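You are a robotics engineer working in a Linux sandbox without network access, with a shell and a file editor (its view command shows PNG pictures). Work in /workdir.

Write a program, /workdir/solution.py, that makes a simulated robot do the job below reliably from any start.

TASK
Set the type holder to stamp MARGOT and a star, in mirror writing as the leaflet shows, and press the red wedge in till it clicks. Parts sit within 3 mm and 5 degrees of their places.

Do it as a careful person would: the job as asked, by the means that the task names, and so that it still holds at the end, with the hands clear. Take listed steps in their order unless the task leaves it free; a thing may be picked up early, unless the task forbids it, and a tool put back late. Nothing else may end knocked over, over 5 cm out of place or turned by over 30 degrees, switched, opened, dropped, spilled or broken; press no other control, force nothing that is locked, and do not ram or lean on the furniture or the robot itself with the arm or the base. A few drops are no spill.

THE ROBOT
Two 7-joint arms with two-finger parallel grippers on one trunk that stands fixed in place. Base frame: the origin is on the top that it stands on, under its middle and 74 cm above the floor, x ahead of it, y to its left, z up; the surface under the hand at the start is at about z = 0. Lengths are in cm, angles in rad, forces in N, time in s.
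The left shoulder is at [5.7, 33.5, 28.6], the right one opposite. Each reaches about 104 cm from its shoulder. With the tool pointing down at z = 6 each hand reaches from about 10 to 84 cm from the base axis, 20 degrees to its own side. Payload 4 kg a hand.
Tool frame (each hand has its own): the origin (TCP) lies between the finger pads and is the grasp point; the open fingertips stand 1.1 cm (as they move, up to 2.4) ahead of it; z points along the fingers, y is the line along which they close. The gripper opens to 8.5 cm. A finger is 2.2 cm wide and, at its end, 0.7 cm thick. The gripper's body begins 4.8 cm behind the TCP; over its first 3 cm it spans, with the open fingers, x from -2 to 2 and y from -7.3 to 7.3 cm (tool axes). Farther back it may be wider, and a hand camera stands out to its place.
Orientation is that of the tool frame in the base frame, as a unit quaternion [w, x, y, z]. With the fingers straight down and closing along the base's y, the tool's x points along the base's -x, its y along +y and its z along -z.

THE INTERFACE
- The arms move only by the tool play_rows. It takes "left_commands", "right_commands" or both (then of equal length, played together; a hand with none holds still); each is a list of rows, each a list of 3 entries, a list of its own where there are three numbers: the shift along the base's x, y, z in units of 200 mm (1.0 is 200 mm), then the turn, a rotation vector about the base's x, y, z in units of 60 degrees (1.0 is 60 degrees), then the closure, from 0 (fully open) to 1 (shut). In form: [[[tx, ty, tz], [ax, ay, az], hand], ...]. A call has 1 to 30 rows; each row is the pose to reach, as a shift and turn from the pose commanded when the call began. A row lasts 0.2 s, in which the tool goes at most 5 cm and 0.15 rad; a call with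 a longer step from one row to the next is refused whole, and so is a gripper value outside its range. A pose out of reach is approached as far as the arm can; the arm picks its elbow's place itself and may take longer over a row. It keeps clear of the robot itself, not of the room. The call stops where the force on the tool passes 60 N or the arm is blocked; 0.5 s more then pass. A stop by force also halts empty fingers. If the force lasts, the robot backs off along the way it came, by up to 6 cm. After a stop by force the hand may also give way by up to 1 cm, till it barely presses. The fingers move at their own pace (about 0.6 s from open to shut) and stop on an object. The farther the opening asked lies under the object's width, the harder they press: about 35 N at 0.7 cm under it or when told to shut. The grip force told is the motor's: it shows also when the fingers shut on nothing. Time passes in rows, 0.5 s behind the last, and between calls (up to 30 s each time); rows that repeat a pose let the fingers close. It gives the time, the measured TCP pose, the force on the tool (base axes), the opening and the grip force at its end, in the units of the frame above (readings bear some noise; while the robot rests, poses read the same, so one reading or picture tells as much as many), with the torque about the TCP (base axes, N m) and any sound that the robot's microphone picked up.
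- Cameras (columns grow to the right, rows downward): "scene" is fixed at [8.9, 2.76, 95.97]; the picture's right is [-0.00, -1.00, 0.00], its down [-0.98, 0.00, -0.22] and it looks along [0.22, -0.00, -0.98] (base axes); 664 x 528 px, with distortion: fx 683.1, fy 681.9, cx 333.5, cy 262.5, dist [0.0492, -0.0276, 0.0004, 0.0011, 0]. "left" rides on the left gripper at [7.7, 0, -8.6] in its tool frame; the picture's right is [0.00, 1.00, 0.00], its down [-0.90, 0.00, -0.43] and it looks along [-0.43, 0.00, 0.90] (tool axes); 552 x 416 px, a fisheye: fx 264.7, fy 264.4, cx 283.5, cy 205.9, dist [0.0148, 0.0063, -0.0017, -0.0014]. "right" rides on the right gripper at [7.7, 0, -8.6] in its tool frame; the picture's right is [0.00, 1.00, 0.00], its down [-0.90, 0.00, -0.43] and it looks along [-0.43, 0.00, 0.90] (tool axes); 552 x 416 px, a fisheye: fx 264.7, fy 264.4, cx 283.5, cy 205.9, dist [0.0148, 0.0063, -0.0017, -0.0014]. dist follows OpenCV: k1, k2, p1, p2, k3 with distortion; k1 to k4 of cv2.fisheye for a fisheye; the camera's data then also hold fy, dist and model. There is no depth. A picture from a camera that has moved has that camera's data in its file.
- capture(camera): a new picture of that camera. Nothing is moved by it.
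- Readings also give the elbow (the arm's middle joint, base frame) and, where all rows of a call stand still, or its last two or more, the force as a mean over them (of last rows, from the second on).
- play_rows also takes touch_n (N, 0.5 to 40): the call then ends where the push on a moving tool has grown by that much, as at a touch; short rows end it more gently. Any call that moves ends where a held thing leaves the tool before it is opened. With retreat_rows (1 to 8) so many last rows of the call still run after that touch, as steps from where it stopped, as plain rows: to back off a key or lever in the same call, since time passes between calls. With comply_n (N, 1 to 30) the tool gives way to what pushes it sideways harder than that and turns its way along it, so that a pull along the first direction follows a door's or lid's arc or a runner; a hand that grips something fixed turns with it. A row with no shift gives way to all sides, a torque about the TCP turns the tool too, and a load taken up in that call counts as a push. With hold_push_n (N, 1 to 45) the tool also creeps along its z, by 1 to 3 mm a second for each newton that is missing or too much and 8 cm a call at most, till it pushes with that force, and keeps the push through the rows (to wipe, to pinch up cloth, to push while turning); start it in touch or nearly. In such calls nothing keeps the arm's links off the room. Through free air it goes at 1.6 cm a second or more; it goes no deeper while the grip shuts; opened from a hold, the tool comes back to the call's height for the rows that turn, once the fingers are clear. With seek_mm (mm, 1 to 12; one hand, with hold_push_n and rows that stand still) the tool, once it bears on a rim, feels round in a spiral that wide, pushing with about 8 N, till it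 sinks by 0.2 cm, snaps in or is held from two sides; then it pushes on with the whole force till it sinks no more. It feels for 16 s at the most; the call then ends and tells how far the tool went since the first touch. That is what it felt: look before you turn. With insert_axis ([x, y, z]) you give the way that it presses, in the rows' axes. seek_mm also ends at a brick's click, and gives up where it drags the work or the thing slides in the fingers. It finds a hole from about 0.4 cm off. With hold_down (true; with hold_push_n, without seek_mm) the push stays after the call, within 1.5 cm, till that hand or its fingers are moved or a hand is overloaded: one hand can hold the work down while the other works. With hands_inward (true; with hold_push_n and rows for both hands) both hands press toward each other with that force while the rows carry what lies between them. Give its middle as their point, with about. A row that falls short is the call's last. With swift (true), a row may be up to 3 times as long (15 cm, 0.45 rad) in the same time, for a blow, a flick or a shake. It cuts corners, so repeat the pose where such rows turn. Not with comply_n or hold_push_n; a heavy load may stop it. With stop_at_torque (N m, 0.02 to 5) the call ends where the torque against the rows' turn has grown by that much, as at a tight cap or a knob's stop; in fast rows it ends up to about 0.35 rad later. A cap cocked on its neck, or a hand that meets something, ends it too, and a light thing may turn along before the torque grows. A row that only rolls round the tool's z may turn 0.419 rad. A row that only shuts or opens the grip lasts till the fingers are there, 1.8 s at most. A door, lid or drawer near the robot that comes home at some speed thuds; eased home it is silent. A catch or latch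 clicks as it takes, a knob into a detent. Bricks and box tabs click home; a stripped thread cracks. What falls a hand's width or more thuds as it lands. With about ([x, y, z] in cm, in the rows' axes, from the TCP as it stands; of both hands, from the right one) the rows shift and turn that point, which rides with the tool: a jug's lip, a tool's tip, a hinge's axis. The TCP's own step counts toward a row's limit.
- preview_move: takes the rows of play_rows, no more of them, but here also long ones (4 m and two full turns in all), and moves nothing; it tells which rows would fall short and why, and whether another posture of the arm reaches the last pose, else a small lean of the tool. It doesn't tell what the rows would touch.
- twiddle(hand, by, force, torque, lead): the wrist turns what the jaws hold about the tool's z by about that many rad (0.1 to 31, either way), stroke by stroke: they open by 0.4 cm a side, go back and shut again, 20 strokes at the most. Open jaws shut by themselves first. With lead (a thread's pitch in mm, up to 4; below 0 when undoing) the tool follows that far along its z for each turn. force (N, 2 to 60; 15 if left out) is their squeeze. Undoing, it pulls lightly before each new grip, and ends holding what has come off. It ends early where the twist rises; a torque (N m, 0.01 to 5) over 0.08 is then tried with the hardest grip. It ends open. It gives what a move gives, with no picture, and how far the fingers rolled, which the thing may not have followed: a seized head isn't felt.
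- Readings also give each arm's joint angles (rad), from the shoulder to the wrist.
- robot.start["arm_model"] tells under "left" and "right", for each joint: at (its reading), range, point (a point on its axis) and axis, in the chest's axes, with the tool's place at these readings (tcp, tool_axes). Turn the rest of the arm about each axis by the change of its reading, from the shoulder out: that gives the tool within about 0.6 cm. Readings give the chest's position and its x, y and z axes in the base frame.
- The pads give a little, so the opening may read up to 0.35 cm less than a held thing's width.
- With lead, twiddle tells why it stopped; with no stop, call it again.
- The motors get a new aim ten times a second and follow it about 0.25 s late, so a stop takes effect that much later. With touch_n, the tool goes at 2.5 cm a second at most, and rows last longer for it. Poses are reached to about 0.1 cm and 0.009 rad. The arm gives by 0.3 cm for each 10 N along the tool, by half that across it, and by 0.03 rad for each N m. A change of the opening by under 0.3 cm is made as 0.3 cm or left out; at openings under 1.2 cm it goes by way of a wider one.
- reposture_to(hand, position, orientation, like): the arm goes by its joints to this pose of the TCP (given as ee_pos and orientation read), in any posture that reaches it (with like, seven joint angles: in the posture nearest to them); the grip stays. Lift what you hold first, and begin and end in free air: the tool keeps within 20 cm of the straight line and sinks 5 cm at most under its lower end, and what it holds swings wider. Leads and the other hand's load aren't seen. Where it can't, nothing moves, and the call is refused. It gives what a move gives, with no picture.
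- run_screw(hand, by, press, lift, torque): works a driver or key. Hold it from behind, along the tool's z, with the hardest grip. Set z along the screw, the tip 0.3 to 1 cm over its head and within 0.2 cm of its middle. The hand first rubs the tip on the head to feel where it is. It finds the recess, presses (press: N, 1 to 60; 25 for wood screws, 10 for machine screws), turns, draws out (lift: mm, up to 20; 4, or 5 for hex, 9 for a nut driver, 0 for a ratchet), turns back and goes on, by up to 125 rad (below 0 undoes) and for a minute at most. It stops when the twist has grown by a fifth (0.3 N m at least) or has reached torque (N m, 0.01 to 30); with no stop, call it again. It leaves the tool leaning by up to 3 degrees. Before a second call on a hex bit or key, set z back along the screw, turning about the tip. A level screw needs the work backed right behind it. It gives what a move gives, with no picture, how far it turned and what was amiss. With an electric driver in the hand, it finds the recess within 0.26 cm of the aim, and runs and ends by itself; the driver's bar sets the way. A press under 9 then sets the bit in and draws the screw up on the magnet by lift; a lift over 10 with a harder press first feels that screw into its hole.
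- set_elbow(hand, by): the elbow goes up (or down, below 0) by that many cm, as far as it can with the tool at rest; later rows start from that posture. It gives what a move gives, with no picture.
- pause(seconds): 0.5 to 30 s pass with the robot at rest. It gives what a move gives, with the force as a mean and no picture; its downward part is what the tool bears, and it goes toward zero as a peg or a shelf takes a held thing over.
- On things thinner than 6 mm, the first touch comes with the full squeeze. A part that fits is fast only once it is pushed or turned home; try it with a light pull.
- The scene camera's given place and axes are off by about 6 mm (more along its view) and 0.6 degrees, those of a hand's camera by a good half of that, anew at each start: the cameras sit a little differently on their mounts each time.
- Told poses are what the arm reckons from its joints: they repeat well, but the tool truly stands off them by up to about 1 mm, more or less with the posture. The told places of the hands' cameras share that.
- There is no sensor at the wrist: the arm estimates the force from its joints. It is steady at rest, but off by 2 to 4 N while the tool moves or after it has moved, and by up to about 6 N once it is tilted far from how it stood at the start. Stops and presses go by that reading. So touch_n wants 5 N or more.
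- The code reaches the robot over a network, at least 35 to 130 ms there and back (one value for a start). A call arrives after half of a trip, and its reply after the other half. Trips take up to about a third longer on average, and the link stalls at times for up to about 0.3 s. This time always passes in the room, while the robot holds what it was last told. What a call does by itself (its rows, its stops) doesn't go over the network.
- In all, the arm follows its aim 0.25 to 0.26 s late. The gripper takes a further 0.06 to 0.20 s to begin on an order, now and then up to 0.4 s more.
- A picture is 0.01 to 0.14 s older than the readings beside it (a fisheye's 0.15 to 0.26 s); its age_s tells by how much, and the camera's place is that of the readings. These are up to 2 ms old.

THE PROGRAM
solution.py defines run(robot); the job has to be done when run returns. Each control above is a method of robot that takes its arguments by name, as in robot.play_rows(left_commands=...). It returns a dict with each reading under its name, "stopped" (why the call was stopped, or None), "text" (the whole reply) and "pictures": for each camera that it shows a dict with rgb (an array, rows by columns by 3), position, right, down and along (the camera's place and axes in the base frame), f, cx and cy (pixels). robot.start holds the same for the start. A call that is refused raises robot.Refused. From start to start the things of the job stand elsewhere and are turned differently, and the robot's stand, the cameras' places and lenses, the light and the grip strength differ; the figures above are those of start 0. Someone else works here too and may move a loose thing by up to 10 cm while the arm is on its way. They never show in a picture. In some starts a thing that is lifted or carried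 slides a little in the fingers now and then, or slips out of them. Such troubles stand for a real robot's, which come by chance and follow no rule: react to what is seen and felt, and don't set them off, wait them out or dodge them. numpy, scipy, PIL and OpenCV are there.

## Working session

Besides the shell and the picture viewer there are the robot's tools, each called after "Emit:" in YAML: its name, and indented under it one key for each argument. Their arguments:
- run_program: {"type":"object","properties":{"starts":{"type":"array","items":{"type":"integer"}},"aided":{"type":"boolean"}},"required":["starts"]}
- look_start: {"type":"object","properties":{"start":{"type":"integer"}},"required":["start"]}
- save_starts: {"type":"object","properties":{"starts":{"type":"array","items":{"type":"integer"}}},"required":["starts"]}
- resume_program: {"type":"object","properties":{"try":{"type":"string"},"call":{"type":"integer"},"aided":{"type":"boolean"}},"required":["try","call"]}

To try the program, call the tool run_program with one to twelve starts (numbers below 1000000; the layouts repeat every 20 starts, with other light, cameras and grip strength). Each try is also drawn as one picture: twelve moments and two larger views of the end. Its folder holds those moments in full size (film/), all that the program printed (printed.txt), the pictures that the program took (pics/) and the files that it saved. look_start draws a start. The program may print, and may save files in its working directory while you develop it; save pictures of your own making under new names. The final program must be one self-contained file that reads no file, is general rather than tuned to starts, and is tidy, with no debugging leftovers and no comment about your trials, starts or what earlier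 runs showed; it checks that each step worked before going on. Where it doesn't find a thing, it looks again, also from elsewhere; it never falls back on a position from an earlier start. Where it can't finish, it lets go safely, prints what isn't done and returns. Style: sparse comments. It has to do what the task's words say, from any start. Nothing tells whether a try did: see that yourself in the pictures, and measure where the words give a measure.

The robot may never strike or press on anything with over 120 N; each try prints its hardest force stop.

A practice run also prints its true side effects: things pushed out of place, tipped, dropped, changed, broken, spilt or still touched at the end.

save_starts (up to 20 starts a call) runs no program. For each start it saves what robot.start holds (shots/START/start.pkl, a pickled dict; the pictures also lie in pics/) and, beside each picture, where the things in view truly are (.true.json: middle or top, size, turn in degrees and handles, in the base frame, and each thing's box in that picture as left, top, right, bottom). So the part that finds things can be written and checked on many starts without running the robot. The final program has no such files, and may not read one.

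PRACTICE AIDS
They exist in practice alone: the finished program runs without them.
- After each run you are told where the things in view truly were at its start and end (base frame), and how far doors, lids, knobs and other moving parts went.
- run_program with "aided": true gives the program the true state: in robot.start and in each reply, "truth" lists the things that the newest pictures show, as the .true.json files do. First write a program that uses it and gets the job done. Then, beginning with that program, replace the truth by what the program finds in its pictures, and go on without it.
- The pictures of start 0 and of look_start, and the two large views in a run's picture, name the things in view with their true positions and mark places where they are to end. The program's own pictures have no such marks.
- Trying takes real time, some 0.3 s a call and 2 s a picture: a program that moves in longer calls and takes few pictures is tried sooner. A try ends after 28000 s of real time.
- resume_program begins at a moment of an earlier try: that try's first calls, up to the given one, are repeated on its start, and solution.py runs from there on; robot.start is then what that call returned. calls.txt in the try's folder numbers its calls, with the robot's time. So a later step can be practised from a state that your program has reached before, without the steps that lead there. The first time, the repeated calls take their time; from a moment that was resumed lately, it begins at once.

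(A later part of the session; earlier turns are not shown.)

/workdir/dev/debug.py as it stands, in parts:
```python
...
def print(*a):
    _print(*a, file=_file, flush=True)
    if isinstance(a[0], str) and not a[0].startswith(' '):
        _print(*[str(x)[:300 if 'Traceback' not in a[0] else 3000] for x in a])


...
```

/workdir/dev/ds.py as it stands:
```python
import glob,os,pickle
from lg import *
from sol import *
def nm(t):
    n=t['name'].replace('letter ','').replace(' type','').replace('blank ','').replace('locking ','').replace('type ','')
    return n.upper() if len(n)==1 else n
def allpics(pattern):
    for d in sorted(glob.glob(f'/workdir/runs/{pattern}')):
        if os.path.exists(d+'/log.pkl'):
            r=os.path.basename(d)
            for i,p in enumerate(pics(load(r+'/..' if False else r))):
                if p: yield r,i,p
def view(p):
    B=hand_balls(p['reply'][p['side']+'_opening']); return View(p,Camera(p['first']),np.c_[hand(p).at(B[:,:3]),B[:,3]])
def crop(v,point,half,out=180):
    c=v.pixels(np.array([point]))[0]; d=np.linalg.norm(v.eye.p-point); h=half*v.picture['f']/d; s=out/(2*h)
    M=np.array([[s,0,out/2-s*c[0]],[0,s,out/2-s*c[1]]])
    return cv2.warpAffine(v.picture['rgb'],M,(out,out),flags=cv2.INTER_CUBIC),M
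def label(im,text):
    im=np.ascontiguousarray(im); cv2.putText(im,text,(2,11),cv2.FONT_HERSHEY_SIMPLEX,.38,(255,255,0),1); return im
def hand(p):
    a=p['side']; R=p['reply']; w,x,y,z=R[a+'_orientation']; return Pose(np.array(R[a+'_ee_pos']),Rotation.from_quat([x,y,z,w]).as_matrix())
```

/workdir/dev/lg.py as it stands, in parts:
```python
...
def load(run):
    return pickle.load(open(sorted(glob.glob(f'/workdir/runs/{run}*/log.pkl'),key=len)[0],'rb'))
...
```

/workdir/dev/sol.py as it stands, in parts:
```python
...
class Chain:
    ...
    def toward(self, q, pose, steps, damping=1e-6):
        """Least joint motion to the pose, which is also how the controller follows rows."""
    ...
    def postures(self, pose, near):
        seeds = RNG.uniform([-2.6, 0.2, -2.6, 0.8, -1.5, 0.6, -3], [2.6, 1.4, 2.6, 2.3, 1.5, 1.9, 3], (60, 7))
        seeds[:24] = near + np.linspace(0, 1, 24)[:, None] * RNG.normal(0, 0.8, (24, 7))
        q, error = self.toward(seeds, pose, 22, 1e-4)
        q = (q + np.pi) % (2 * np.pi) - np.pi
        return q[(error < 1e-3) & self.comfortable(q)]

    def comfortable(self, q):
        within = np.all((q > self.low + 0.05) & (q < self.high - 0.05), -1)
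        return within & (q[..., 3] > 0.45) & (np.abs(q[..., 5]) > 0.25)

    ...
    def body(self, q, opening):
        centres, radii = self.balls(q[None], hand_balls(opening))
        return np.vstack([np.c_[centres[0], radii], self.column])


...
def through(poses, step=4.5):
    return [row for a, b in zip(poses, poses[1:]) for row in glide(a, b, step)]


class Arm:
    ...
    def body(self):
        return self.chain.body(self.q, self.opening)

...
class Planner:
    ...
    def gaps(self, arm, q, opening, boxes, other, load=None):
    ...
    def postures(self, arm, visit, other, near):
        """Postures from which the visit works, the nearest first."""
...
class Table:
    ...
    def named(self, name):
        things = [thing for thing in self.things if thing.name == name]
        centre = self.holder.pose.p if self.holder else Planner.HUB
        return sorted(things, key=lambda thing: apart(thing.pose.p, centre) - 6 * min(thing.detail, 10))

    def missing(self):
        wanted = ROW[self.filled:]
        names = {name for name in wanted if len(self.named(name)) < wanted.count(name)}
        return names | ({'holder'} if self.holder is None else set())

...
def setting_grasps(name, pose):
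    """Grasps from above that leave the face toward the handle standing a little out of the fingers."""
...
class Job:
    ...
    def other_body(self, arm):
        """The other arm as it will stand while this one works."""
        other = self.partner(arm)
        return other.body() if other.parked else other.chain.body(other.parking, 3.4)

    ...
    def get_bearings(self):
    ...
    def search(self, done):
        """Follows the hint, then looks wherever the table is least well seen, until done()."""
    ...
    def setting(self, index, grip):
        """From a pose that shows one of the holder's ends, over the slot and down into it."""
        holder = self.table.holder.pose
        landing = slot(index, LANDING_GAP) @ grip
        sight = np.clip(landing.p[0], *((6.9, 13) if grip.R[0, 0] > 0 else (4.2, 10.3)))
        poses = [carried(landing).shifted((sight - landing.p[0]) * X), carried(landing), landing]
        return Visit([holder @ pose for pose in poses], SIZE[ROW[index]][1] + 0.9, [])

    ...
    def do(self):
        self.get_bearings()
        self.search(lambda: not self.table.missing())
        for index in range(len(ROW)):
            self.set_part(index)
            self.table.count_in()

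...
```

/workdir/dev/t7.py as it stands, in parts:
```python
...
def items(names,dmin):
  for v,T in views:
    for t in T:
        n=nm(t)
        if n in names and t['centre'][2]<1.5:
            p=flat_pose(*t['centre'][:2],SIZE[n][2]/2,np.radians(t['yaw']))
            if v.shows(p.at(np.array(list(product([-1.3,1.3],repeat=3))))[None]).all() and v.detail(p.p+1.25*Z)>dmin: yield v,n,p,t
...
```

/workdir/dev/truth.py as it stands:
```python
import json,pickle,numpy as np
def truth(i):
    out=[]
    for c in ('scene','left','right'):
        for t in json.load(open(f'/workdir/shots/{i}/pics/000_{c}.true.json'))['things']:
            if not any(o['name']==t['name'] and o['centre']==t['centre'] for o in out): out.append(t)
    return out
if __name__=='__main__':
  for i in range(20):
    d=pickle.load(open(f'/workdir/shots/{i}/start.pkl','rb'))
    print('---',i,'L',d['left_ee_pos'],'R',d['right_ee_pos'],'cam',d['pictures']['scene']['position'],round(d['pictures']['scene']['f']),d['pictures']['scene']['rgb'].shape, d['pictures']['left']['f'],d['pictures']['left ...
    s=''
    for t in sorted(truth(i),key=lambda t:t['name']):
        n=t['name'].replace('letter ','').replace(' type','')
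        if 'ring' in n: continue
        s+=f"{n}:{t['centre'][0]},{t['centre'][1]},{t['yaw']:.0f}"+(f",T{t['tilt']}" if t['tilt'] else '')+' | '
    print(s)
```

```bash
cd /workdir/dev; cat lg.py; cat st.py; sed -n 1,200p mock.py
```

```text
import pickle,cv2,numpy as np,sys,glob
def load(run):
    return pickle.load(open(sorted(glob.glob(f'/workdir/runs/{run}*/log.pkl'),key=len)[0],'rb'))
def pics(log):
    out=[None]; last={}; first={a:dict(rgb=cv2.imdecode(p['rgb'],1)) for a,p in log[0][2]['pictures'].items()}
    for n,(name,k,r) in enumerate(log):
        if isinstance(r,dict): last={**last,**{a:b for a,b in r.items() if a.startswith(('left_','right_'))}}
        if name=='capture':
            a=k['camera']; p=dict(r['pictures'][a]); p['rgb']=cv2.imdecode(p['rgb'],1); p['reply']={**last,**r}; p['side']=a; p['n']=n; p['first']=first[a]; out.append(p)
    return out
def sheet(ims,cols=3,name='a.png',scale=1):
    ims=[cv2.resize(i,None,fx=scale,fy=scale,interpolation=cv2.INTER_CUBIC) for i in ims]
    h=max(i.shape[0] for i in ims); w=max(i.shape[1] for i in ims)
    ims=[np.pad(i,((0,h-i.shape[0]),(0,w-i.shape[1]),(0,0))) for i in ims]
    while len(ims)%cols: ims.append(np.zeros_like(ims[0]))
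    cv2.imwrite('/workdir/dev/'+name,np.vstack([np.hstack(ims[i:i+cols]) for i in range(0,len(ims),cols)])[:,:,::-1])
def mid(p,w=90,top=40,bot=130):
    x,y=int(p['cx']),int(p['cy']); return p['rgb'][max(y-top,0):y+bot,x-w:x+w]
if __name__=='__main__':
    P=pics(load(sys.argv[1])); z=sys.argv[2]=='z'
    ks=list(map(int,sys.argv[2+z:]))
    sheet([mid(P[k]) if z else P[k]['rgb'] for k in ks],3,scale=3 if z else 1)
from ds import *
from truth import truth
np.set_printoptions(precision=1,suppress=True,linewidth=200)
def starts():
    for i in sorted(map(int,os.listdir('/workdir/shots'))):
        yield i,pickle.load(open(f'/workdir/shots/{i}/start.pkl','rb'))
    for d in sorted(glob.glob('/workdir/runs/01[4-9]*/log.pkl')+glob.glob('/workdir/runs/0[2-9]*/log.pkl')):
        st=pickle.load(open(d,'rb'))[0][2]
        for p in st['pictures'].values(): p['rgb']=cv2.imdecode(p['rgb'],1)
        yield int(d.split('start')[1].split('/')[0]),st
OFF={}
for i in range(20):
    c=[t for t in truth(i) if nm(t)=='L'][0]['centre']; OFF[i]=np.array([c[0]-43,c[1]+15.5,0])
def views(st):
    C={a:Chain(st,a) for a in ('left','right')}; B=np.vstack([C[a].body(np.array(st[a+'_joint angles']),8.5) for a in C]+[MAST[:-1]])
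    return [View(st['pictures'][c],Camera(st['pictures'][c]),B) for c in ('left','right','scene')]
def leaflet(i):
    t=min((t for t in truth(i%20) if 'leaflet' in t['name']),key=lambda t:t['centre'][1]); return flat_pose(*t['centre'][:2],0,np.radians(t['yaw']+90))
"""kinematic mock with a crude renderer"""
import sys,pickle,time,copy,os
os.environ['OMP_NUM_THREADS']='1'; os.environ['OPENBLAS_NUM_THREADS']='1'
import sol
from sol import *
from truth import truth
cv2.setNumThreads(1)
def nm(t):
    n=t['name'].replace('letter ','').replace(' type','').replace('blank ','').replace('locking ','').replace('type ','')
    return n.upper() if len(n)==1 else n
def box(size,c=(0,0,0)):
    N=np.vstack([np.eye(3),-np.eye(3)]); return N,np.tile(np.array(size)/2,2)+N@np.array(c,float)
class Refused(Exception): pass
class Mock:
    Refused=Refused
    def __init__(s,i,seed=0,slip=0.0,push=0.0,shuffle=False,save=None):
        s.rng=np.random.default_rng(seed*100+i); s.slip,s.pushp,s.save=slip,push,save
        st=pickle.load(open(f'/workdir/shots/{i}/start.pkl','rb')); T=truth(i); s.st=st
        s.chain={a:Chain(st,a) for a in ('left','right')}; s.q={a:np.array(st[a+'_joint angles']) for a in s.chain}
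        s.open={a:8.53 for a in s.chain}; s.held={a:None for a in s.chain}
        s.aim={a:s.pose(a) for a in s.chain}; s.clock=0; s.calls=0; s.pics=0; s.events=[]; s.snapped=False; s.heard=''
        s.mount={a:np.r_[s.rng.normal(0,.2,3),s.rng.normal(0,.0035,3)] for a in s.chain}
        s.parts=[]
        for t in T:
            n=nm(t); c=t['centre']; y=np.radians(t['yaw'])
            if n=='holder': s.holder=flat_pose(c[0],c[1],0,y)@Pose(-3.35*X,np.eye(3))
            elif 'leaflet' in n: s.leaf=flat_pose(c[0],c[1],0,y+np.pi/2)
            elif n=='wedge': s.parts.append([n,Pose(np.array([c[0],c[1],.7]),turn(y*Z)@turn(-np.pi/2*Y))])
            elif n in SIZE: s.parts.append([n,flat_pose(c[0],c[1],SIZE[n][2]/2,y)])
            if n=='L': s.off=np.array([c[0]-43,c[1]+15.5,0])
        if shuffle:
            for p in s.parts:
                if p[0] not in 'KL': s.shove(p,14)
        s.mast=MAST
        s.rays={}
        for a in s.chain:
            c=st['pictures'][a]; h,w=c['rgb'].shape[:2]; u,v=np.meshgrid((np.arange(w)-c['cx'])/c['f'],(np.arange(h)-c['cy'])/c['fy'])
            r=np.hypot(u,v)+1e-9; t=r.copy(); k=c['dist']
            for _ in range(12): t=r/(1+t**2*(k[0]+t**2*(k[1]+t**2*(k[2]+t**2*k[3]))))
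            s.rays[a]=np.float32(np.stack([np.sin(t)*u/r,np.sin(t)*v/r,np.cos(t)],-1))
        s.camt={a:s.pose(a).inverse()@Pose(st['pictures'][a]['position'],np.stack([st['pictures'][a][k] for k in ('right','down','along')],1)) for a in s.chain}
        s.start=s.reply(); s.start.update({k:st[k] for k in ('arm_model','chest position','chest axes')})
        s.start['pictures']={'scene':st['pictures']['scene'],**{a:s.render(a) for a in s.chain}}
    def shove(s,p,far):
        for _ in range(200):
            a=s.rng.uniform(0,6.28); n=p[1].p+s.rng.uniform(.3,1)*far*np.array([np.cos(a),np.sin(a),0]); h=s.holder.inverse().at(n)
            if min(apart(n,o[1].p) for o in s.parts if o is not p)>4.5 and not(-14<h[0]<21 and abs(h[1])<5) and 8<n[0]<46+s.off[0] and -36<n[1]-s.off[1]<36 and min(np.hypot(n[0]-5.7,abs(n[1])-33.5)-12,np.hypot(*n[:2])-10)>0:
                p[1]=Pose(n,turn(s.rng.uniform(-.5,.5)*Z)@p[1].R); return
    def pose(s,a):
        p,R,_,_=s.chain[a].forward(s.q[a][None]); return Pose(p[0],R[0])
    def reply(s,stopped=None,text=''):
        r=dict(stopped=stopped,text=text,clock=s.clock,pictures={})
        for a in s.chain:
            P=s.pose(a); x,y,z,w=Rotation.from_matrix(P.R).as_quat()
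            r.update({a+'_ee_pos':P.p.round(2).tolist(),a+'_orientation':[w,x,y,z],a+'_joint angles':s.q[a].round(3).tolist(),a+'_opening':s.open[a],a+'_ft_force':[0,0,getattr(s,'force',0)],a+'_finger_force':30*(s.held[a] is not None)})
        if s.heard: r['heard']=s.heard; s.heard=''
        return r
    def render(s,a):
        told=s.pose(a)@s.camt[a]; cam=told@Pose(s.mount[a][:3],turn(s.mount[a][3:]))
        D=(s.rays[a].reshape(-1,3)@cam.R.T.astype(np.float32)); depth=np.where(D[:,2]<-1e-3,-cam.p[2]/np.minimum(D[:,2],-1e-3),1e4)
        G=cam.p+D*depth[:,None]-s.off; rgb=np.tile(np.float32([120,118,110]),(len(D),1))
        rgb[(G[:,1]>-42.3)&(G[:,0]<74)&(G[:,0]+s.off[0]>-8)&(G[:,1]<90)]=(185,145,80)
        rgb[(G[:,0]>21)&(G[:,0]<50)&(((G[:,1]>-30)&(G[:,1]<32))|((G[:,1]>39)&(G[:,1]<70)))]=(85,95,90)
        def draw(P,poly,top,side,radius,name=None,centre=(0,0,0)):
            c=P.at(centre)-cam.p; dist=np.linalg.norm(c)
            idx=np.flatnonzero(D@np.float32(c/dist)>np.sqrt(max(1-(radius/dist)**2,0))) if dist>radius else np.arange(len(D))
            N,d=poly; o=P.inverse().at(cam.p); L=D[idx]@P.R; den=L@N.T; t=(d-N@o)/np.where(np.abs(den)<1e-9,1e-9,den)
            tin=np.where(den<0,t,-1e9); k=tin.argmax(1); tin=tin.max(1); hit=(tin<np.where(den>=0,t,1e9).min(1))&(tin>0)&(tin<depth[idx])
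            idx,k,tin,L=idx[hit],k[hit],tin[hit],L[hit]; W=N@P.R.T; up=np.clip(W[k,2],0,1)[:,None]
            col=np.array(side)*(1+.15*W[k,:1]+.1*W[k,1:2])*(1-up)+np.array(top)*up
            if name in TYPE_WIDTH:
                f=k==2; Q=o+L[f]*((1.25-o[2])/L[f,2])[:,None]; g=np.clip((ink(name,Q)-.5)*5+.5,0,1)[:,None]
                col[f]=(np.array([50,48,40])*(1-g)+np.array([240,215,130])*g)*(.5+.5*up[f])
            depth[idx]=tin; rgb[idx]=col
        draw(s.leaf,(np.array([[-.894,0,.447],Y,-Y,X,-Z,Z]),np.array([8.6,21,21,9.6,0,26.5])),(190,188,170),(190,188,170),40)
        for size,c,top in [((18.8,4.2,.8),(8.6,0,.4),(135,138,126))]+[((18.8,.95,2),(8.6,y,1),(160,164,152)) for y in (-1.625,1.625)]+[((.8,4.2,2),(x,0,1),(160,164,152)) for x in (-.4,17.6)]+[((2.5,.8,.8),(-2,0,1.1),(160,160,150))]:
            draw(s.holder,box(size,c),top,(105,110,105),np.linalg.norm(size)/2+.1,centre=c)
        draw(s.holder,box((8,1.8,1.8),(-7.3,0,1)),(140,78,50),(100,52,34),4.5,centre=(-7.3,0,1))
        for n,P in s.parts:
            if n in TYPE_WIDTH: draw(P,box(SIZE[n]-[0,0,.13],(0,0,-.065)),(170,135,45),(92,72,22),2.2,n)
            elif n=='spacer': draw(P,box(SIZE[n]),(200,200,180),(105,102,90),2)
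            else:
                F=faces_of('wedge'); N=unit(np.cross(F[:,1]-F[:,0],F[:,2]-F[:,1])); draw(P,(N,np.sum(N*F[:,0],1)),(200,75,70),(110,28,22),2.2)
        H=s.pose(a); o=s.open[a]/2; tip=fingertip(s.open[a])
        for g in (-1,1):
            c=(0,g*(o+.05),tip-1.9); draw(H,box((2.2,.1,3.8),c),(45,43,40),(40,38,35),2.4,centre=c)
            c=(0,g*(o+.365),tip-1.9); draw(H,box((2.2,.53,3.8),c),(75,72,65),(75,72,65),2.4,centre=c)
            c=(0,g*(o+.7),tip-1.9); draw(H,box((2.2,.14,3.8),c),(30,30,30),(30,30,30),2.4,centre=c)
            c=(0,g*(o+1.3),tip-4.8); draw(H,box((2.2,2,2.2),c),(35,33,30),(35,33,30),2.2,centre=c)
        c=(0,0,-7); draw(H,box((4,13,4),c),(35,33,30),(35,33,30),8,centre=c)
        im=cv2.GaussianBlur(rgb.reshape(s.rays[a].shape),(0,0),.7)+s.rng.normal(0,2.5,s.rays[a].shape)
        c=dict(s.st['pictures'][a]); c.update(rgb=np.uint8(np.clip(im,0,255)),position=told.p,right=told.R[:,0],down=told.R[:,1],along=told.R[:,2])
        if s.save: cv2.imwrite(f'{s.save}/{s.pics:03d}.png',c['rgb'][:,:,::-1])
        s.pics+=1
        return c
    def capture(s,camera):
        s.calls+=1; s.clock+=.1; r=s.reply(); r['pictures']={camera:s.render(camera)}; return r
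    def event(s,e):
        if not s.events or s.events[-1][1].split(':')[0]!=e.split(':')[0]: s.events.append((s.calls,e)); print(f'   [mock {s.calls}]',e)
    def ground(s,n,P):
        h=s.holder.inverse()@P; e=extent(n,h.R)/2
        if -.8-e[0]<h.p[0]<18+e[0] and abs(h.p[1])<2.1+e[1]:
            side=1.43 if n=='wedge' else 1.17
            if abs(h.p[1])+e[1]>side+.015 or h.p[0]-e[0]<-.15 or h.p[0]+e[0]>17.2+.2: return 2.0
            for m,Q in s.parts:
                g=s.holder.inverse().at(Q.p)
                if Q is not P and abs(g[1])<1 and abs(g[0]-h.p[0])<e[0]+SIZE[m][0]/2-.25: return g[2]+SIZE[m][2]/2
            return .8+.15*(n=='wedge' and not s.snapped)
        return 0
    def push_row(s,p,P):
        h=s.holder.inverse()@P; e=extent(p[0],h.R)/2; b=s.holder.inverse().at(p[1].p)
        if not(0<b[0]<17.2 and abs(b[1])<.3 and b[2]-e[2]<1.9): return
        row=sorted((o for o in s.parts if o is not p and abs(s.holder.inverse().at(o[1].p)[1])<.5 and 0<s.holder.inverse().at(o[1].p)[0]<b[0]),key=lambda o:-s.holder.inverse().at(o[1].p)[0])
        face=h.p[0]-e[0]; u=s.holder.R[:,0]
        for o in row:
            g=s.holder.inverse()@o[1]; w=extent(o[0],g.R)[0]/2; over=max(g.p[0]+w-face,0); o[1]=o[1].shifted(-over*u); face=g.p[0]-over-w
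        if face<0: s.holder=s.holder.shifted(face*u)
    def settle(s,p):
        n,P=p; k=np.abs(P.R[2]).argmax(); v=P.R[:,k]*np.sign(P.R[2,k]); R=turn(np.cross(v,Z))@P.R
        p[1]=Pose(P.p,R); p[1]=Pose(np.r_[P.p[:2],s.ground(n,p[1])+extent(n,R)[2]/2],R)
    def check(s,a):
        c,r=s.chain[a].balls(s.q[a][None],hand_balls(s.open[a])); c=c[0]; o='left' if a=='right' else 'right'
        if (c[:,1]-r).min()<-45.5+s.off[1]: s.event('HIT wall')
        L=s.leaf.inverse().at(c)
        g=np.maximum(np.maximum(-.894*L[:,0]+.447*L[:,2]-8.6,np.abs(L[:,1])-21),L[:,2]-26.5)-r
        if g.min()<0: s.event(f'HIT leaflet: {g.min():.1f} ball {g.argmin()}')
        B=np.vstack([s.chain[o].body(s.q[o],s.open[o]),s.mast]); g=np.linalg.norm(c[:,None]-B[:,:3],axis=-1)-r[:,None]-B[:,3]
        if g.min()<0: s.event(f'HIT robot: {g.min():.1f}')
        if (c[:,2]-r).min()<-.02: s.event('HIT table')
        for p in s.parts:
            if s.held[a] is None or s.held[a][0] is not p:
                g=box_gaps(p[1],SIZE[p[0]],c)-r
                if g.min()<-.1: s.event(f'HIT {p[0]}: {g.min():.2f} ball {g.argmin()}')
    def carry(s,a):
        if s.held[a]: s.held[a][0][1]=s.pose(a)@s.held[a][1]
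    def jaws(s,a,closure):
        want=8.55*(1-closure); H=s.pose(a)
        if s.held[a]:
            if want>s.open[a]+.1: s.settle(s.held[a][0]); s.held[a]=None; s.open[a]=want
            return
        for p in s.parts:
            L=H.inverse()@p[1]; e=extent(p[0],L.R)/2
            if abs(L.p[0])<1.1+e[0]-.2 and abs(L.p[1])<s.open[a]/2 and L.p[2]-e[2]<fingertip(2*e[1])-.2 and want<2*e[1]:
                k=np.abs(L.R[1]).argmax(); v=L.R[:,k]*np.sign(L.R[1,k]); R=turn(np.cross(v,Y))@L.R
                s.held[a]=[p,Pose(L.p*[1,0,1],R)]; s.open[a]=extent(p[0],R)[1]-.02; s.carry(a); s.fate=s.rng.integers(4,25) if s.rng.random()<s.slip else -1; return
        s.open[a]=want
    def drop(s,a):
        p=s.held[a][0]; s.held[a]=None; s.open[a]-=.8
        R=p[1].R
        if s.rng.random()<.5: R=Rotation.random(random_state=s.rng).as_matrix()
        p[1]=Pose(p[1].p+s.rng.normal(0,1.2,3)*[1,1,0],R); s.settle(p); s.settle(p); s.event(f'slip: {p[0]} at {p[1].p.round(1)} up {p[1].R[2].round(1)}')
    def play_rows(s,left_commands=None,right_commands=None,touch_n=None,**k):
        a='left' if left_commands else 'right'; rows=left_commands or right_commands; s.calls+=1; s.clock+=.6; base=s.aim[a]; s.force=0
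        if len(rows)>30: raise Refused('too many')
        poses=[Pose(base.p+20*np.array(r[0]),turn(np.array(r[1])*np.pi/3)@base.R) for r in rows]
        for u,v in zip([base]+poses,poses):
            if np.linalg.norm(u.p-v.p)>5.001 or np.linalg.norm(turn_between(u.R,v.R))>.1501: raise Refused('step too long')
        if len(rows)>6 and not s.held[a] and not touch_n and s.rng.random()<s.pushp:
            loose=[p for p in s.parts if p[1].p[2]<1.3 and p[0] not in 'KL']
            if loose: p=loose[s.rng.integers(len(loose))]; s.shove(p,10); s.event(f'moved: {p[0]} to {p[1].p.round(1)}')
        for P,r in zip(poses,rows):
            s.clock+=.2; s.aim[a]=P
            if s.held[a]:
                p,L=s.held[a]; s.fate-=1
                if s.fate==0 and p[1].p[2]>4.5: s.drop(a); s.aim[a]=s.pose(a); return s.reply('the held thing left the tool')
                s.push_row(p,P@L); p[1]=P@L; pen=s.ground(*p)-(p[1].p[2]-extent(p[0],p[1].R)[2]/2)
                if pen>0:
                    if p[0]=='wedge' and pen>1.0 and not s.snapped and s.ground(*p)<1: s.snapped=True; s.heard='snap'; pen-=.15
                    P=P.shifted(pen*Z); s.force=20*pen
            q,e=s.chain[a].toward(s.q[a][None],P,4)
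            if e[0]>1e-3 or np.any(q[0]<s.chain[a].low) or np.any(q[0]>s.chain[a].high):
                s.event('SHORT'); s.carry(a); s.aim[a]=s.pose(a); return s.reply(None,'out of reach')
            s.q[a]=q[0]; s.carry(a); s.jaws(a,r[2]); s.check(a)
            if touch_n and s.force>touch_n*.3: s.aim[a]=s.pose(a); return s.reply('the force on the tool changed by as much as was asked')
        return s.reply()
    def reposture_to(s,hand,position,orientation,like):
        a=hand; s.calls+=1; Q=np.linspace(s.q[a],like,40); s.clock+=1+np.abs(Q[-1]-Q[0]).max()/.34; s.reposes=getattr(s,'reposes',0)+1
        for q in Q: s.q[a]=q; s.carry(a); s.check(a)
        s.aim[a]=s.pose(a); return s.reply()
    def verdict(s):
        used=[]; bad=[]
        for i,n in enumerate(ROW):
            want=s.holder@slot(i); p=min((p for p in s.parts if p[0]==n),key=lambda p:apart(p[1].p,want.p)); L=want.inverse()@p[1]
            if np.linalg.norm(L.p)>.3 or L.R[2,2]<.99 or (abs(L.R[0,0]) if n in REVERSIBLE else L.R[0,0])<.995: bad.append((n,L.p.round(2),L.R.diagonal().round(2)))
        return bad,s.snapped
if __name__=='__main__':
    import argparse,traceback
    ap=argparse.ArgumentParser(); ap.add_argument('starts',type=int,nargs='+'); ap.add_argument('--seed',type=int,default=0); ap.add_argument('--slip',type=float,default=0); ap.add_argument('--push',type=float,default=0); ap.add_argument('--shuffle',action='store_true'); ap.add_argument('--save'); ap.add_argument('-v',action='store_true')
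    A=ap.parse_args()
    if A.save: os.makedirs(A.save,exist_ok=True)
    if A.v:
        def trace(cls,name):
            f=getattr(cls,name)
            def g(self,*a,**k):
                t=time.time(); print(f'  > {name}',*[x.side if isinstance(x,Arm) else x.name if isinstance(x,Thing) else x for x in a if isinstance(x,(Arm,Thing,int,str,bool))],f'call {m.calls} pic {m.pics}')
                return f(self,*a,**k)
            setattr(cls,name,g)
        for n in 'look_from calibrate inspect study park choose grab put_down insert lower_into free_hand'.split():
            if hasattr(Job,n): trace(Job,n)
    for i in A.starts:
```

```bash
cd /workdir/dev; cat > rp.py <<'EOF'
"""replay a logged try up to a call; gives the job"""
import os; os.environ['OMP_NUM_THREADS']='1'; os.environ['OPENBLAS_NUM_THREADS']='1'
import sol, lg, pickle
from sol import *
np.set_printoptions(precision=2,suppress=True,linewidth=200)
class Stop(Exception): pass
class Refused(Exception): pass
def dec(r):
    r=dict(r); r['pictures']={c:dict(p,rgb=cv2.imdecode(p['rgb'],1)) for c,p in r['pictures'].items()}; return r
class Replay:
    Refused=Refused
    def __init__(s,run,upto):
        s.log=lg.load(run); s.start=dec(s.log[0][2]); s.n=0; s.upto=upto
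    def __getattr__(s,name):
        def call(**k):
            if s.n>=s.upto: raise Stop()
            s.n+=1; nm,kk,r=s.log[s.n]
            if nm!=name: print('DIVERGED',s.n,nm,name); raise Stop()
            if isinstance(r,str): raise Refused(r)
            return dec(r)
        return call
def replay(run,upto):
    r=Replay(run,upto); j=Job(r)
    try: j.do()
    except Stop: pass
    return j
EOF
cat > t40.py <<'EOF'
from rp import *
j=Job(Replay('022_start179',12)); j.get_bearings(); j.search(lambda: not j.table.missing())
print(j.table.holder.pose, j.room.right, j.room.back)
t=j.table.named('spacer')[0]
for arm,(g,grip) in product(j.arms,setting_grasps('spacer',t.pose)):
    v=j.setting(0,grip); other=j.other_body(arm)
    q=arm.chain.postures(v.poses[0],arm.q)
    print(arm.side,grip.R[0,0],[p.p for p in v.poses],len(q))
    if len(q):
        G=j.planner.gaps(arm,q,v.opening,v.boxes,other); k=G.min(1).argmax(); print('  best gap',G[k].min(),G[k].argmin(), (G.min(1)>=0).sum())
        qq=q[G.min(1)>=0]
        for row in through(v.poses,1.5):
            if len(qq):
                qq,e=arm.chain.toward(qq,row,3); G=j.planner.gaps(arm,qq,v.opening,v.boxes,other); k=G.min(1).argmax()
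                print('    ',row.p,G[k].min().round(2),G[k].argmin(),(G.min(1)>=0).sum(),arm.chain.comfortable(qq).sum(), ((G.min(1)>=0)&arm.chain.comfortable(qq)).sum())
EOF
python3 t40.py
```

```text
Pose(p=array([ 10.23, -10.08,   0.  ]), R=array([[ 1.  , -0.01,  0.  ],
       [ 0.01,  1.  ,  0.  ],
       [ 0.  ,  0.  ,  1.  ]])) -45.7 70.2
left -1.0 [array([ 14.43, -10.05,   8.9 ]), array([ 12.18, -10.07,   8.9 ]), array([ 12.18, -10.07,   4.52])] 48
  best gap -0.2881314423889698 7 0
left 1.0 [array([ 17.13, -10.03,   8.9 ]), array([ 12.18, -10.07,   8.9 ]), array([ 12.18, -10.07,   4.52])] 49
  best gap 0.6166849604188052 7 37
     [ 15.89 -10.04   8.9 ] 0.15 7 37 37 37
     [ 14.66 -10.05   8.9 ] -0.23 7 0 37 0
     [ 13.42 -10.06   8.9 ] -0.5 7 0 37 0
     [ 12.18 -10.07   8.9 ] -0.67 7 0 37 0
     [ 12.18 -10.07   7.44] 0.4 7 35 37 35
     [ 12.18 -10.07   5.98] 1.15 7 35 37 35
     [ 12.18 -10.07   4.52] 1.74 7 34 37 34
left -1.0 [array([ 14.43, -10.05,   8.9 ]), array([ 12.18, -10.07,   8.9 ]), array([ 12.18, -10.07,   4.52])] 55
  best gap -0.28912567533346234 7 0
left 1.0 [array([ 17.13, -10.03,   8.9 ]), array([ 12.18, -10.07,   8.9 ]), array([ 12.18, -10.07,   4.52])] 50
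  best gap 0.6160901738997424 7 41
     [ 15.89 -10.04   8.9 ] 0.14 7 41 41 41
     [ 14.66 -10.05   8.9 ] -0.23 7 0 41 0
     [ 13.42 -10.06   8.9 ] -0.5 7 0 41 0
     [ 12.18 -10.07   8.9 ] -0.67 7 0 41 0
     [ 12.18 -10.07   7.44] 0.4 7 41 41 41
     [ 12.18 -10.07   5.98] 1.16 7 40 41 40
     [ 12.18 -10.07   4.52] 1.74 7 40 41 40
right -1.0 [array([ 14.43, -10.05,   8.9 ]), array([ 12.18, -10.07,   8.9 ]), array([ 12.18, -10.07,   4.52])] 46
  best gap 6.388058152872691 20 40
     [ 13.31 -10.06   8.9 ] 5.49 20 40 39 39
     [ 12.18 -10.07   8.9 ] 4.64 20 40 38 38
     [ 12.18 -10.07   7.44] 3.96 20 40 33 33
     [ 12.18 -10.07   5.98] 3.5 20 40 5 5
     [ 12.18 -10.07   4.52] 2.12 10 40 0 0
right 1.0 [array([ 17.13, -10.03,   8.9 ]), array([ 12.18, -10.07,   8.9 ]), array([ 12.18, -10.07,   4.52])] 47
  best gap 6.499721958011033 10 43
     [ 15.89 -10.04   8.9 ] 6.5 10 43 43 43
     [ 14.66 -10.05   8.9 ] 6.5 10 43 43 43
     [ 13.42 -10.06   8.9 ] 5.57 35 43 41 41
     [ 12.18 -10.07   8.9 ] 4.64 35 43 39 39
     [ 12.18 -10.07   7.44] 3.96 35 43 30 30
     [ 12.18 -10.07   5.98] 3.5 35 42 6 5
     [ 12.18 -10.07   4.52] 2.12 10 41 0 0
right -1.0 [array([ 14.43, -10.05,   8.9 ]), array([ 12.18, -10.07,   8.9 ]), array([ 12.18, -10.07,   4.52])] 52
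  best gap 6.3880581528727 20 46
     [ 13.31 -10.06   8.9 ] 5.49 20 46 38 38
     [ 12.18 -10.07   8.9 ] 4.64 20 46 34 34
     [ 12.18 -10.07   7.44] 3.96 20 46 26 26
     [ 12.18 -10.07   5.98] 3.5 20 46 3 3
     [ 12.18 -10.07   4.52] 2.12 10 46 0 0
right 1.0 [array([ 17.13, -10.03,   8.9 ]), array([ 12.18, -10.07,   8.9 ]), array([ 12.18, -10.07,   4.52])] 45
  best gap 6.499721958011029 10 38
     [ 15.89 -10.04   8.9 ] 6.5 10 38 38 38
     [ 14.66 -10.05   8.9 ] 6.5 10 38 38 38
     [ 13.42 -10.06   8.9 ] 5.57 35 38 36 36
     [ 12.18 -10.07   8.9 ] 4.64 35 38 34 34
     [ 12.18 -10.07   7.44] 3.96 35 38 32 32
     [ 12.18 -10.07   5.98] 3.5 35 36 13 11
     [ 12.18 -10.07   4.52] 2.12 10 35 0 0
```

```bash
cd /workdir/dev; cat > t41.py <<'EOF'
from rp import *
j=Job(Replay('022_start179',12)); j.get_bearings()
for a in j.arms: print(a.side,a.q,a.parking,'\n',a.chain.body(a.parking,3.4)[:10], a.chain.low,a.chain.high)
import glob
for d in sorted(glob.glob('/workdir/runs/02[0-2]*/log.pkl')):
    st=pickle.load(open(d,'rb'))[0][2]
    print(d.split('/')[-2],st['left_elbow'],st['right_elbow'],st['left_ee_pos'],st['right_ee_pos'])
EOF
python3 t41.py
```

```text
left [ 0.28  0.61 -0.45  0.95  0.25  1.62  2.49] [ 0.77 -0.33  0.59  1.64  0.19  1.78  2.97] 
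 [[ 2.54 37.15 44.53  6.  ]
 [ 0.62 39.04 52.51  6.  ]
 [-1.3  40.92 60.48  6.  ]
 [-3.22 42.81 68.46  7.5 ]
 [ 4.34 41.36 70.08  5.5 ]
 [11.89 39.92 71.7   5.  ]
 [19.44 38.47 73.33  5.  ]
 [27.   37.02 74.95  6.  ]
 [26.99 37.01 69.09  5.  ]
 [26.99 37.01 64.06  4.5 ]] [-3.05 -2.2  -3.05  0.03 -3.05 -2.04 -3.05] [3.05 2.2  3.05 2.53 3.05 2.04 3.05]
right [-1.73 -0.51 -1.01  1.85 -0.43  1.58 -2.36] [-1.98 -0.6  -0.74  1.61 -0.42  1.97 -2.76] 
 [[  9.25 -23.89  42.37   6.  ]
 [ 11.13 -19.45  49.26   6.  ]
 [ 13.   -15.    56.15   6.  ]
 [ 14.88 -10.55  63.04   7.5 ]
 [ 17.9  -17.16  66.02   5.5 ]
 [ 20.93 -23.78  69.     5.  ]
 [ 23.96 -30.39  71.97   5.  ]
 [ 26.99 -37.01  74.95   6.  ]
 [ 26.99 -37.    69.09   5.  ]
 [ 27.   -37.    64.06   4.5 ]] [-3.05 -2.2  -3.05  0.03 -3.05 -2.04 -3.05] [3.05 2.2  3.05 2.53 3.05 2.04 3.05]
020_start125 [31.01, 27.5, 62.0] [24.1, -46.22, 64.21] [53.99, 6.2, 28.3] [47.92, -25.68, 32.46]
020_start129 [22.89, 33.41, 67.12] [25.38, -18.4, 63.01] [44.52, 11.52, 29.27] [51.78, -35.38, 29.6]
020_start136 [18.08, 34.5, 68.9] [21.6, -35.3, 67.6] [43.17, 15.78, 34.32] [48.48, -24.56, 24.26]
020_start140 [19.52, 34.6, 68.39] [18.91, -35.9, 68.51] [43.46, 14.89, 32.5] [42.84, -16.83, 30.0]
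020_start144 [30.7, 20.61, 60.3] [18.3, -32.69, 68.81] [54.39, 0.02, 32.59] [40.95, -49.74, 24.33]
020_start146 [29.01, 20.39, 61.53] [22.69, -25.01, 66.41] [54.27, 2.29, 34.84] [47.23, -44.69, 34.22]
020_start148 [22.39, 29.91, 67.21] [22.11, -42.68, 66.31] [44.96, 9.8, 27.34] [47.11, -27.11, 24.37]
020_start150 [30.98, 16.9, 58.3] [15.6, -33.19, 69.59] [54.17, -4.29, 28.87] [40.77, -51.62, 34.95]
020_start154 [19.09, 33.51, 68.61] [19.8, -36.09, 68.19] [43.1, 16.02, 27.17] [42.72, -17.1, 26.92]
020_start155 [21.41, 42.81, 66.5] [20.72, -34.51, 68.01] [47.52, 26.36, 29.83] [43.56, -14.84, 27.99]
020_start157 [19.39, 32.11, 68.5] [18.6, -42.12, 67.71] [44.05, 13.46, 31.76] [40.75, -21.27, 28.71]
020_start158 [20.51, 31.8, 68.1] [13.1, -35.81, 69.99] [44.39, 12.05, 32.05] [40.74, -21.4, 34.48]
021_start160 [26.2, 45.19, 63.4] [19.68, -36.88, 68.2] [48.95, 23.64, 29.96] [42.4, -17.81, 26.88]
021_start161 [20.39, 36.21, 67.99] [19.8, -33.9, 68.28] [47.5, 26.41, 24.52] [43.83, -13.99, 33.7]
021_start162 [16.11, 33.51, 69.41] [21.4, -33.6, 67.7] [42.34, 17.78, 31.07] [44.04, -13.04, 29.6]
021_start165 [13.49, 30.18, 69.9] [17.0, -42.4, 68.09] [36.44, 9.25, 34.19] [40.05, -22.5, 29.08]
021_start167 [26.2, 38.39, 65.1] [16.89, -37.1, 69.0] [50.7, 19.6, 28.02] [41.67, -19.41, 30.1]
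021_start168 [22.81, 32.1, 67.21] [18.19, -40.11, 68.2] [44.5, 11.6, 26.22] [45.24, -30.14, 24.55]
021_start172 [19.61, 34.18, 68.41] [20.72, -34.79, 68.02] [43.17, 15.76, 27.96] [43.31, -15.59, 26.64]
022_start173 [15.21, 34.01, 69.6] [15.91, -37.11, 69.28] [42.04, 18.6, 33.28] [41.58, -19.71, 32.5]
022_start174 [19.3, 33.11, 68.49] [16.29, -36.71, 69.2] [43.56, 14.67, 29.68] [41.87, -18.99, 33.07]
022_start179 [29.5, 27.21, 63.02] [8.99, -11.71, 64.78] [53.86, 7.46, 29.91] [31.35, -33.64, 31.56]
022_start183 [21.72, 20.91, 65.72] [24.71, -20.5, 64.2] [37.45, -4.32, 24.73] [45.13, -42.61, 24.18]
022_start184 [21.4, 22.1, 66.21] [10.71, -33.8, 70.4] [37.56, -2.98, 25.11] [36.88, -50.69, 34.9]
022_start185 [22.19, 29.69, 67.29] [14.0, -6.5, 60.31] [45.01, 9.3, 29.23] [36.68, -27.78, 34.16]
022_start186 [17.8, 23.1, 67.7] [19.79, -26.66, 67.8] [37.59, 1.24, 25.87] [44.68, -44.0, 28.43]
022_start189 [29.2, 27.19, 63.2] [17.01, -17.11, 66.01] [53.88, 7.63, 33.22] [41.04, -35.65, 26.8]
022_start190 [23.51, 14.9, 62.29] [17.99, -29.41, 68.79] [45.46, -7.42, 35.0] [41.5, -47.01, 26.7]
022_start191 [20.3, 49.9, 64.39] [19.59, -35.13, 68.41] [38.86, 24.56, 34.86] [43.31, -15.35, 31.72]
```

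```bash
cd /workdir/runs; grep -n "DROP R" -A62 022_start189/trace.txt | cut -c1-210
```

```text
47:DROP R tilted at [25.9 17.  11.1]
48-  184s [104-111] p19 grab right R@[24.49 17.07  1.25]/82 r0.99 [24.55 17.51  3.72] !! the part has slipped
49-R: the part has slipped
50-  189s [113-115] p20 look_from [25.94 17.   11.08] 27 -> right  
51-  189s [115-115] p20 search . -> None  M L wedge K A spacer R missing set() 
52-  191s [116-117] p21 inspect right R@[22.54 18.65  1.25]/-87 lying r8.13 -> True  truth R d[0.14 0.05 0.15] yaw 94.0 tilt 90 
53-  201s [117-123] p24 find_face R [22.54 18.65  1.25] -> [22.45 18.64  1.1 ]  
54-  201s [115-123] p24 study R@[22.45 18.64  1.1 ]/93 lying r8.13 -> None  truth R d[0.05 0.04 0.  ] yaw 94.0 tilt 90 
55-  201s [123-123] p24 choose R@[22.45 18.64  1.1 ]/93 lying r8.13 5 -> (right [20.82 18.54  2.9 ] [ 0.   -1.8   1.63] .)  
56-  204s [124-125] p25 inspect right R@[22.47 18.62  1.1 ]/93 lying r8.13 -> True  truth R d[0.07 0.02 0.  ] yaw 94.0 tilt 90 
57-  209s [125-129] p25 grab right R@[22.47 18.62  1.1 ]/93 lying r8.13 [20.84 18.53  2.9 ] -> None  
58-      [130] play_rows right stop=stopped in row 5 (right hand): the held thing left the tool; the commanded pose is now the measured one heard=None at [19.09, 18.15, 12.93] F [1.2, 0.2, 1.7] open 0.85 
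59-  211s [129-130] p25 put_down right . !! the part has slipped
60-R: the part has slipped
61-  214s [132-134] p26 look_from [19.09 18.15 12.93] 27 -> right  
62-  214s [134-134] p26 search . -> None  M L wedge K A spacer R missing set() 
63-  217s [135-136] p27 inspect right R@[20.52 18.48  1.1 ]/93 lying r6.99 -> True  truth R d[ 0.12 -0.02  0.  ] yaw 93.0 tilt 90 
64-  224s [136-140] p29 find_face R [20.52 18.48  1.1 ] -> [20.42 18.49  1.1 ]  
65-  224s [134-140] p29 study R@[20.42 18.49  1.1 ]/93 lying r6.99 -> None  truth R d[ 0.02 -0.01  0.  ] yaw 93.0 tilt 90 
66-  224s [140-140] p29 choose R@[20.42 18.49  1.1 ]/93 lying r6.99 5 -> (right [18.79 18.39  2.9 ] [ 0.   -1.8   1.63] .)  
67-  227s [141-142] p30 inspect right R@[20.44 18.44  1.1 ]/93 lying r6.99 -> True  truth R d[ 0.04 -0.06  0.  ] yaw 93.0 tilt 90 
68-  232s [142-146] p30 grab right R@[20.44 18.44  1.1 ]/93 lying r6.99 [18.81 18.36  2.9 ] -> None  
69-      [147] play_rows right stop=stopped in row 5 (right hand): the held thing left the tool; the commanded pose is now the measured one heard=None at [17.19, 18.16, 13.05] F [1.4, -0.7, 1.2] open 0.85 
70-  234s [146-147] p30 put_down right . !! the part has slipped
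71-R: the part has slipped
72-  237s [149-151] p31 look_from [17.19 18.16 13.05] 27 -> right  
73-  237s [151-151] p31 search . -> None  M L wedge K A spacer R missing set() 
74-  240s [152-153] p32 inspect right R@[18.37 18.52  1.25]/-88 lying r6.68 -> True  truth R d[0.07 0.12 0.15] yaw 91.0 tilt 90 
75-  249s [153-159] p35 find_face R [18.37 18.52  1.25] -> [18.3  18.33  1.1 ]  
76-  249s [151-159] p35 study R@[18.3  18.33  1.1 ]/93 lying r6.68 -> None  truth R d[ 0.   -0.07  0.  ] yaw 91.0 tilt 90 
77-  249s [159-159] p35 choose R@[18.3  18.33  1.1 ]/93 lying r6.68 5 -> (right [16.67 18.26  2.9 ] [-0.   -1.8   1.63] .)  
78-  254s [160-161] p36 inspect right R@[18.31 18.39  1.1 ]/91 lying r6.68 -> True  truth R d[ 0.01 -0.01  0.  ] yaw 91.0 tilt 90 
79-  260s [161-165] p36 grab right R@[18.31 18.39  1.1 ]/91 lying r6.68 [16.68 18.36  2.9 ] -> None  
80-  270s [165-170] p36 put_down right . -> None  
81-  270s [170-170] p36 choose R@[18.3  18.33  1.25]/47 r6.68 5 -> (right [18.61 18.66  3.72] [0.45 0.   2.47] None)  
82-  274s [171-172] p37 inspect right R@[18.34 18.4   1.25]/47 r0.98 -> True  truth R d[ 0.04 -0.   -0.05] yaw 47.0 tilt 0 
83-  280s [172-176] p37 grab right R@[18.34 18.4   1.25]/47 r0.98 [18.65 18.73  3.72] -> None  
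84-      [177] play_rows right stop=stopped in row 5 (right hand): the held thing left the tool; the commanded pose is now the measured one heard=None at [18.74, 18.55, 13.0] F [1.7, -0.3, 0.0] open 1.37 
85-R: the part has slipped
86-  285s [179-181] p38 look_from [18.74 18.55 13.  ] 27 -> right  
87-  285s [181-181] p38 search . -> None  M L wedge K A spacer R missing set() 
88-  288s [182-183] p39 inspect right R@[16.2  23.25  0.8 ]/103 lying r6.33 -> True  truth R d[ 0.1  -0.05  0.  ] yaw -94.0 tilt 90 
89-      [187] reposture_to right stop=None heard=None at [30.29, -1.97, 29.24] F [0.8, -0.3, 1.3] open 3.37 
90-      [188] reposture_to right stop=None heard=None at [26.96, -37.03, 44.06] F [1.0, -0.1, 0.6] open 3.37 
91-  304s [185-189] p40 park right -> None  
92-  313s [183-192] p41 find_face R [16.2  23.25  0.8 ] -> [15.98 23.21  0.8 ]  
93-  313s [181-192] p41 study R@[15.98 23.21  0.8 ]/-106 lying r6.33 -> None  truth R d[-0.12 -0.09  0.  ] yaw -94.0 tilt 90 
94-  313s [192-192] p41 choose R@[15.98 23.21  0.8 ]/-106 lying r6.33 5 -> (right [15.98 23.21  2.62] [1.82 0.   0.  ] .)  
95-  318s [192-193] p41 park left -> None  
96-  322s [194-195] p42 inspect right R@[16.19 23.33  0.8 ]/-105 lying r6.33 -> True  truth R d[0.09 0.03 0.  ] yaw -94.0 tilt 90 
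97-  327s [195-199] p42 grab right R@[16.19 23.33  0.8 ]/-105 lying r6.33 [16.19 23.33  2.62] -> None  
98-  342s [199-205] p42 put_down right . -> None  
99-  343s [206-207] p43 inspect right R@[19.87 24.04  0.8 ]/10 lying r7.12 -> True  truth R d[-0.13 -0.06  0.  ] yaw -178.0 tilt 90 
100-  353s [207-213] p46 find_face R [19.87 24.04  0.8 ] -> [19.87 24.04  0.8 ]  
101-  353s [205-213] p46 study R@[19.87 24.04  0.8 ]/10 lying r7.12 -> None  truth R d[-0.13 -0.06  0.  ] yaw -178.0 tilt 90 
102-  353s [213-213] p46 choose R@[19.87 24.04  0.8 ]/10 lying r7.12 5 -> (right [19.87 24.04  2.62] [1.82 0.   0.  ] .)  
103-  358s [214-215] p47 inspect right R@[19.99 24.01  0.8 ]/11 lying r7.12 -> True  truth R d[-0.01 -0.09  0.  ] yaw -178.0 tilt 90 
104-  363s [215-219] p47 grab right R@[19.99 24.01  0.8 ]/11 lying r7.12 [19.99 24.01  2.62] -> None  
105-      [221] play_rows right stop=stopped in row 8 (right hand): the held thing left the tool; the commanded pose is now the measured one heard=None at [20.97, 21.53, 6.98] F [0.8, -0.9, 1.0] open 1.44 
106-  372s [219-221] p47 put_down right . !! the part has slipped
107-R: the part has slipped
108-  376s [223-225] p48 look_from [20.97 21.53  6.98] 27 -> right  
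109-  376s [225-225] p48 search . -> None  M L wedge K A spacer R missing set() 
```

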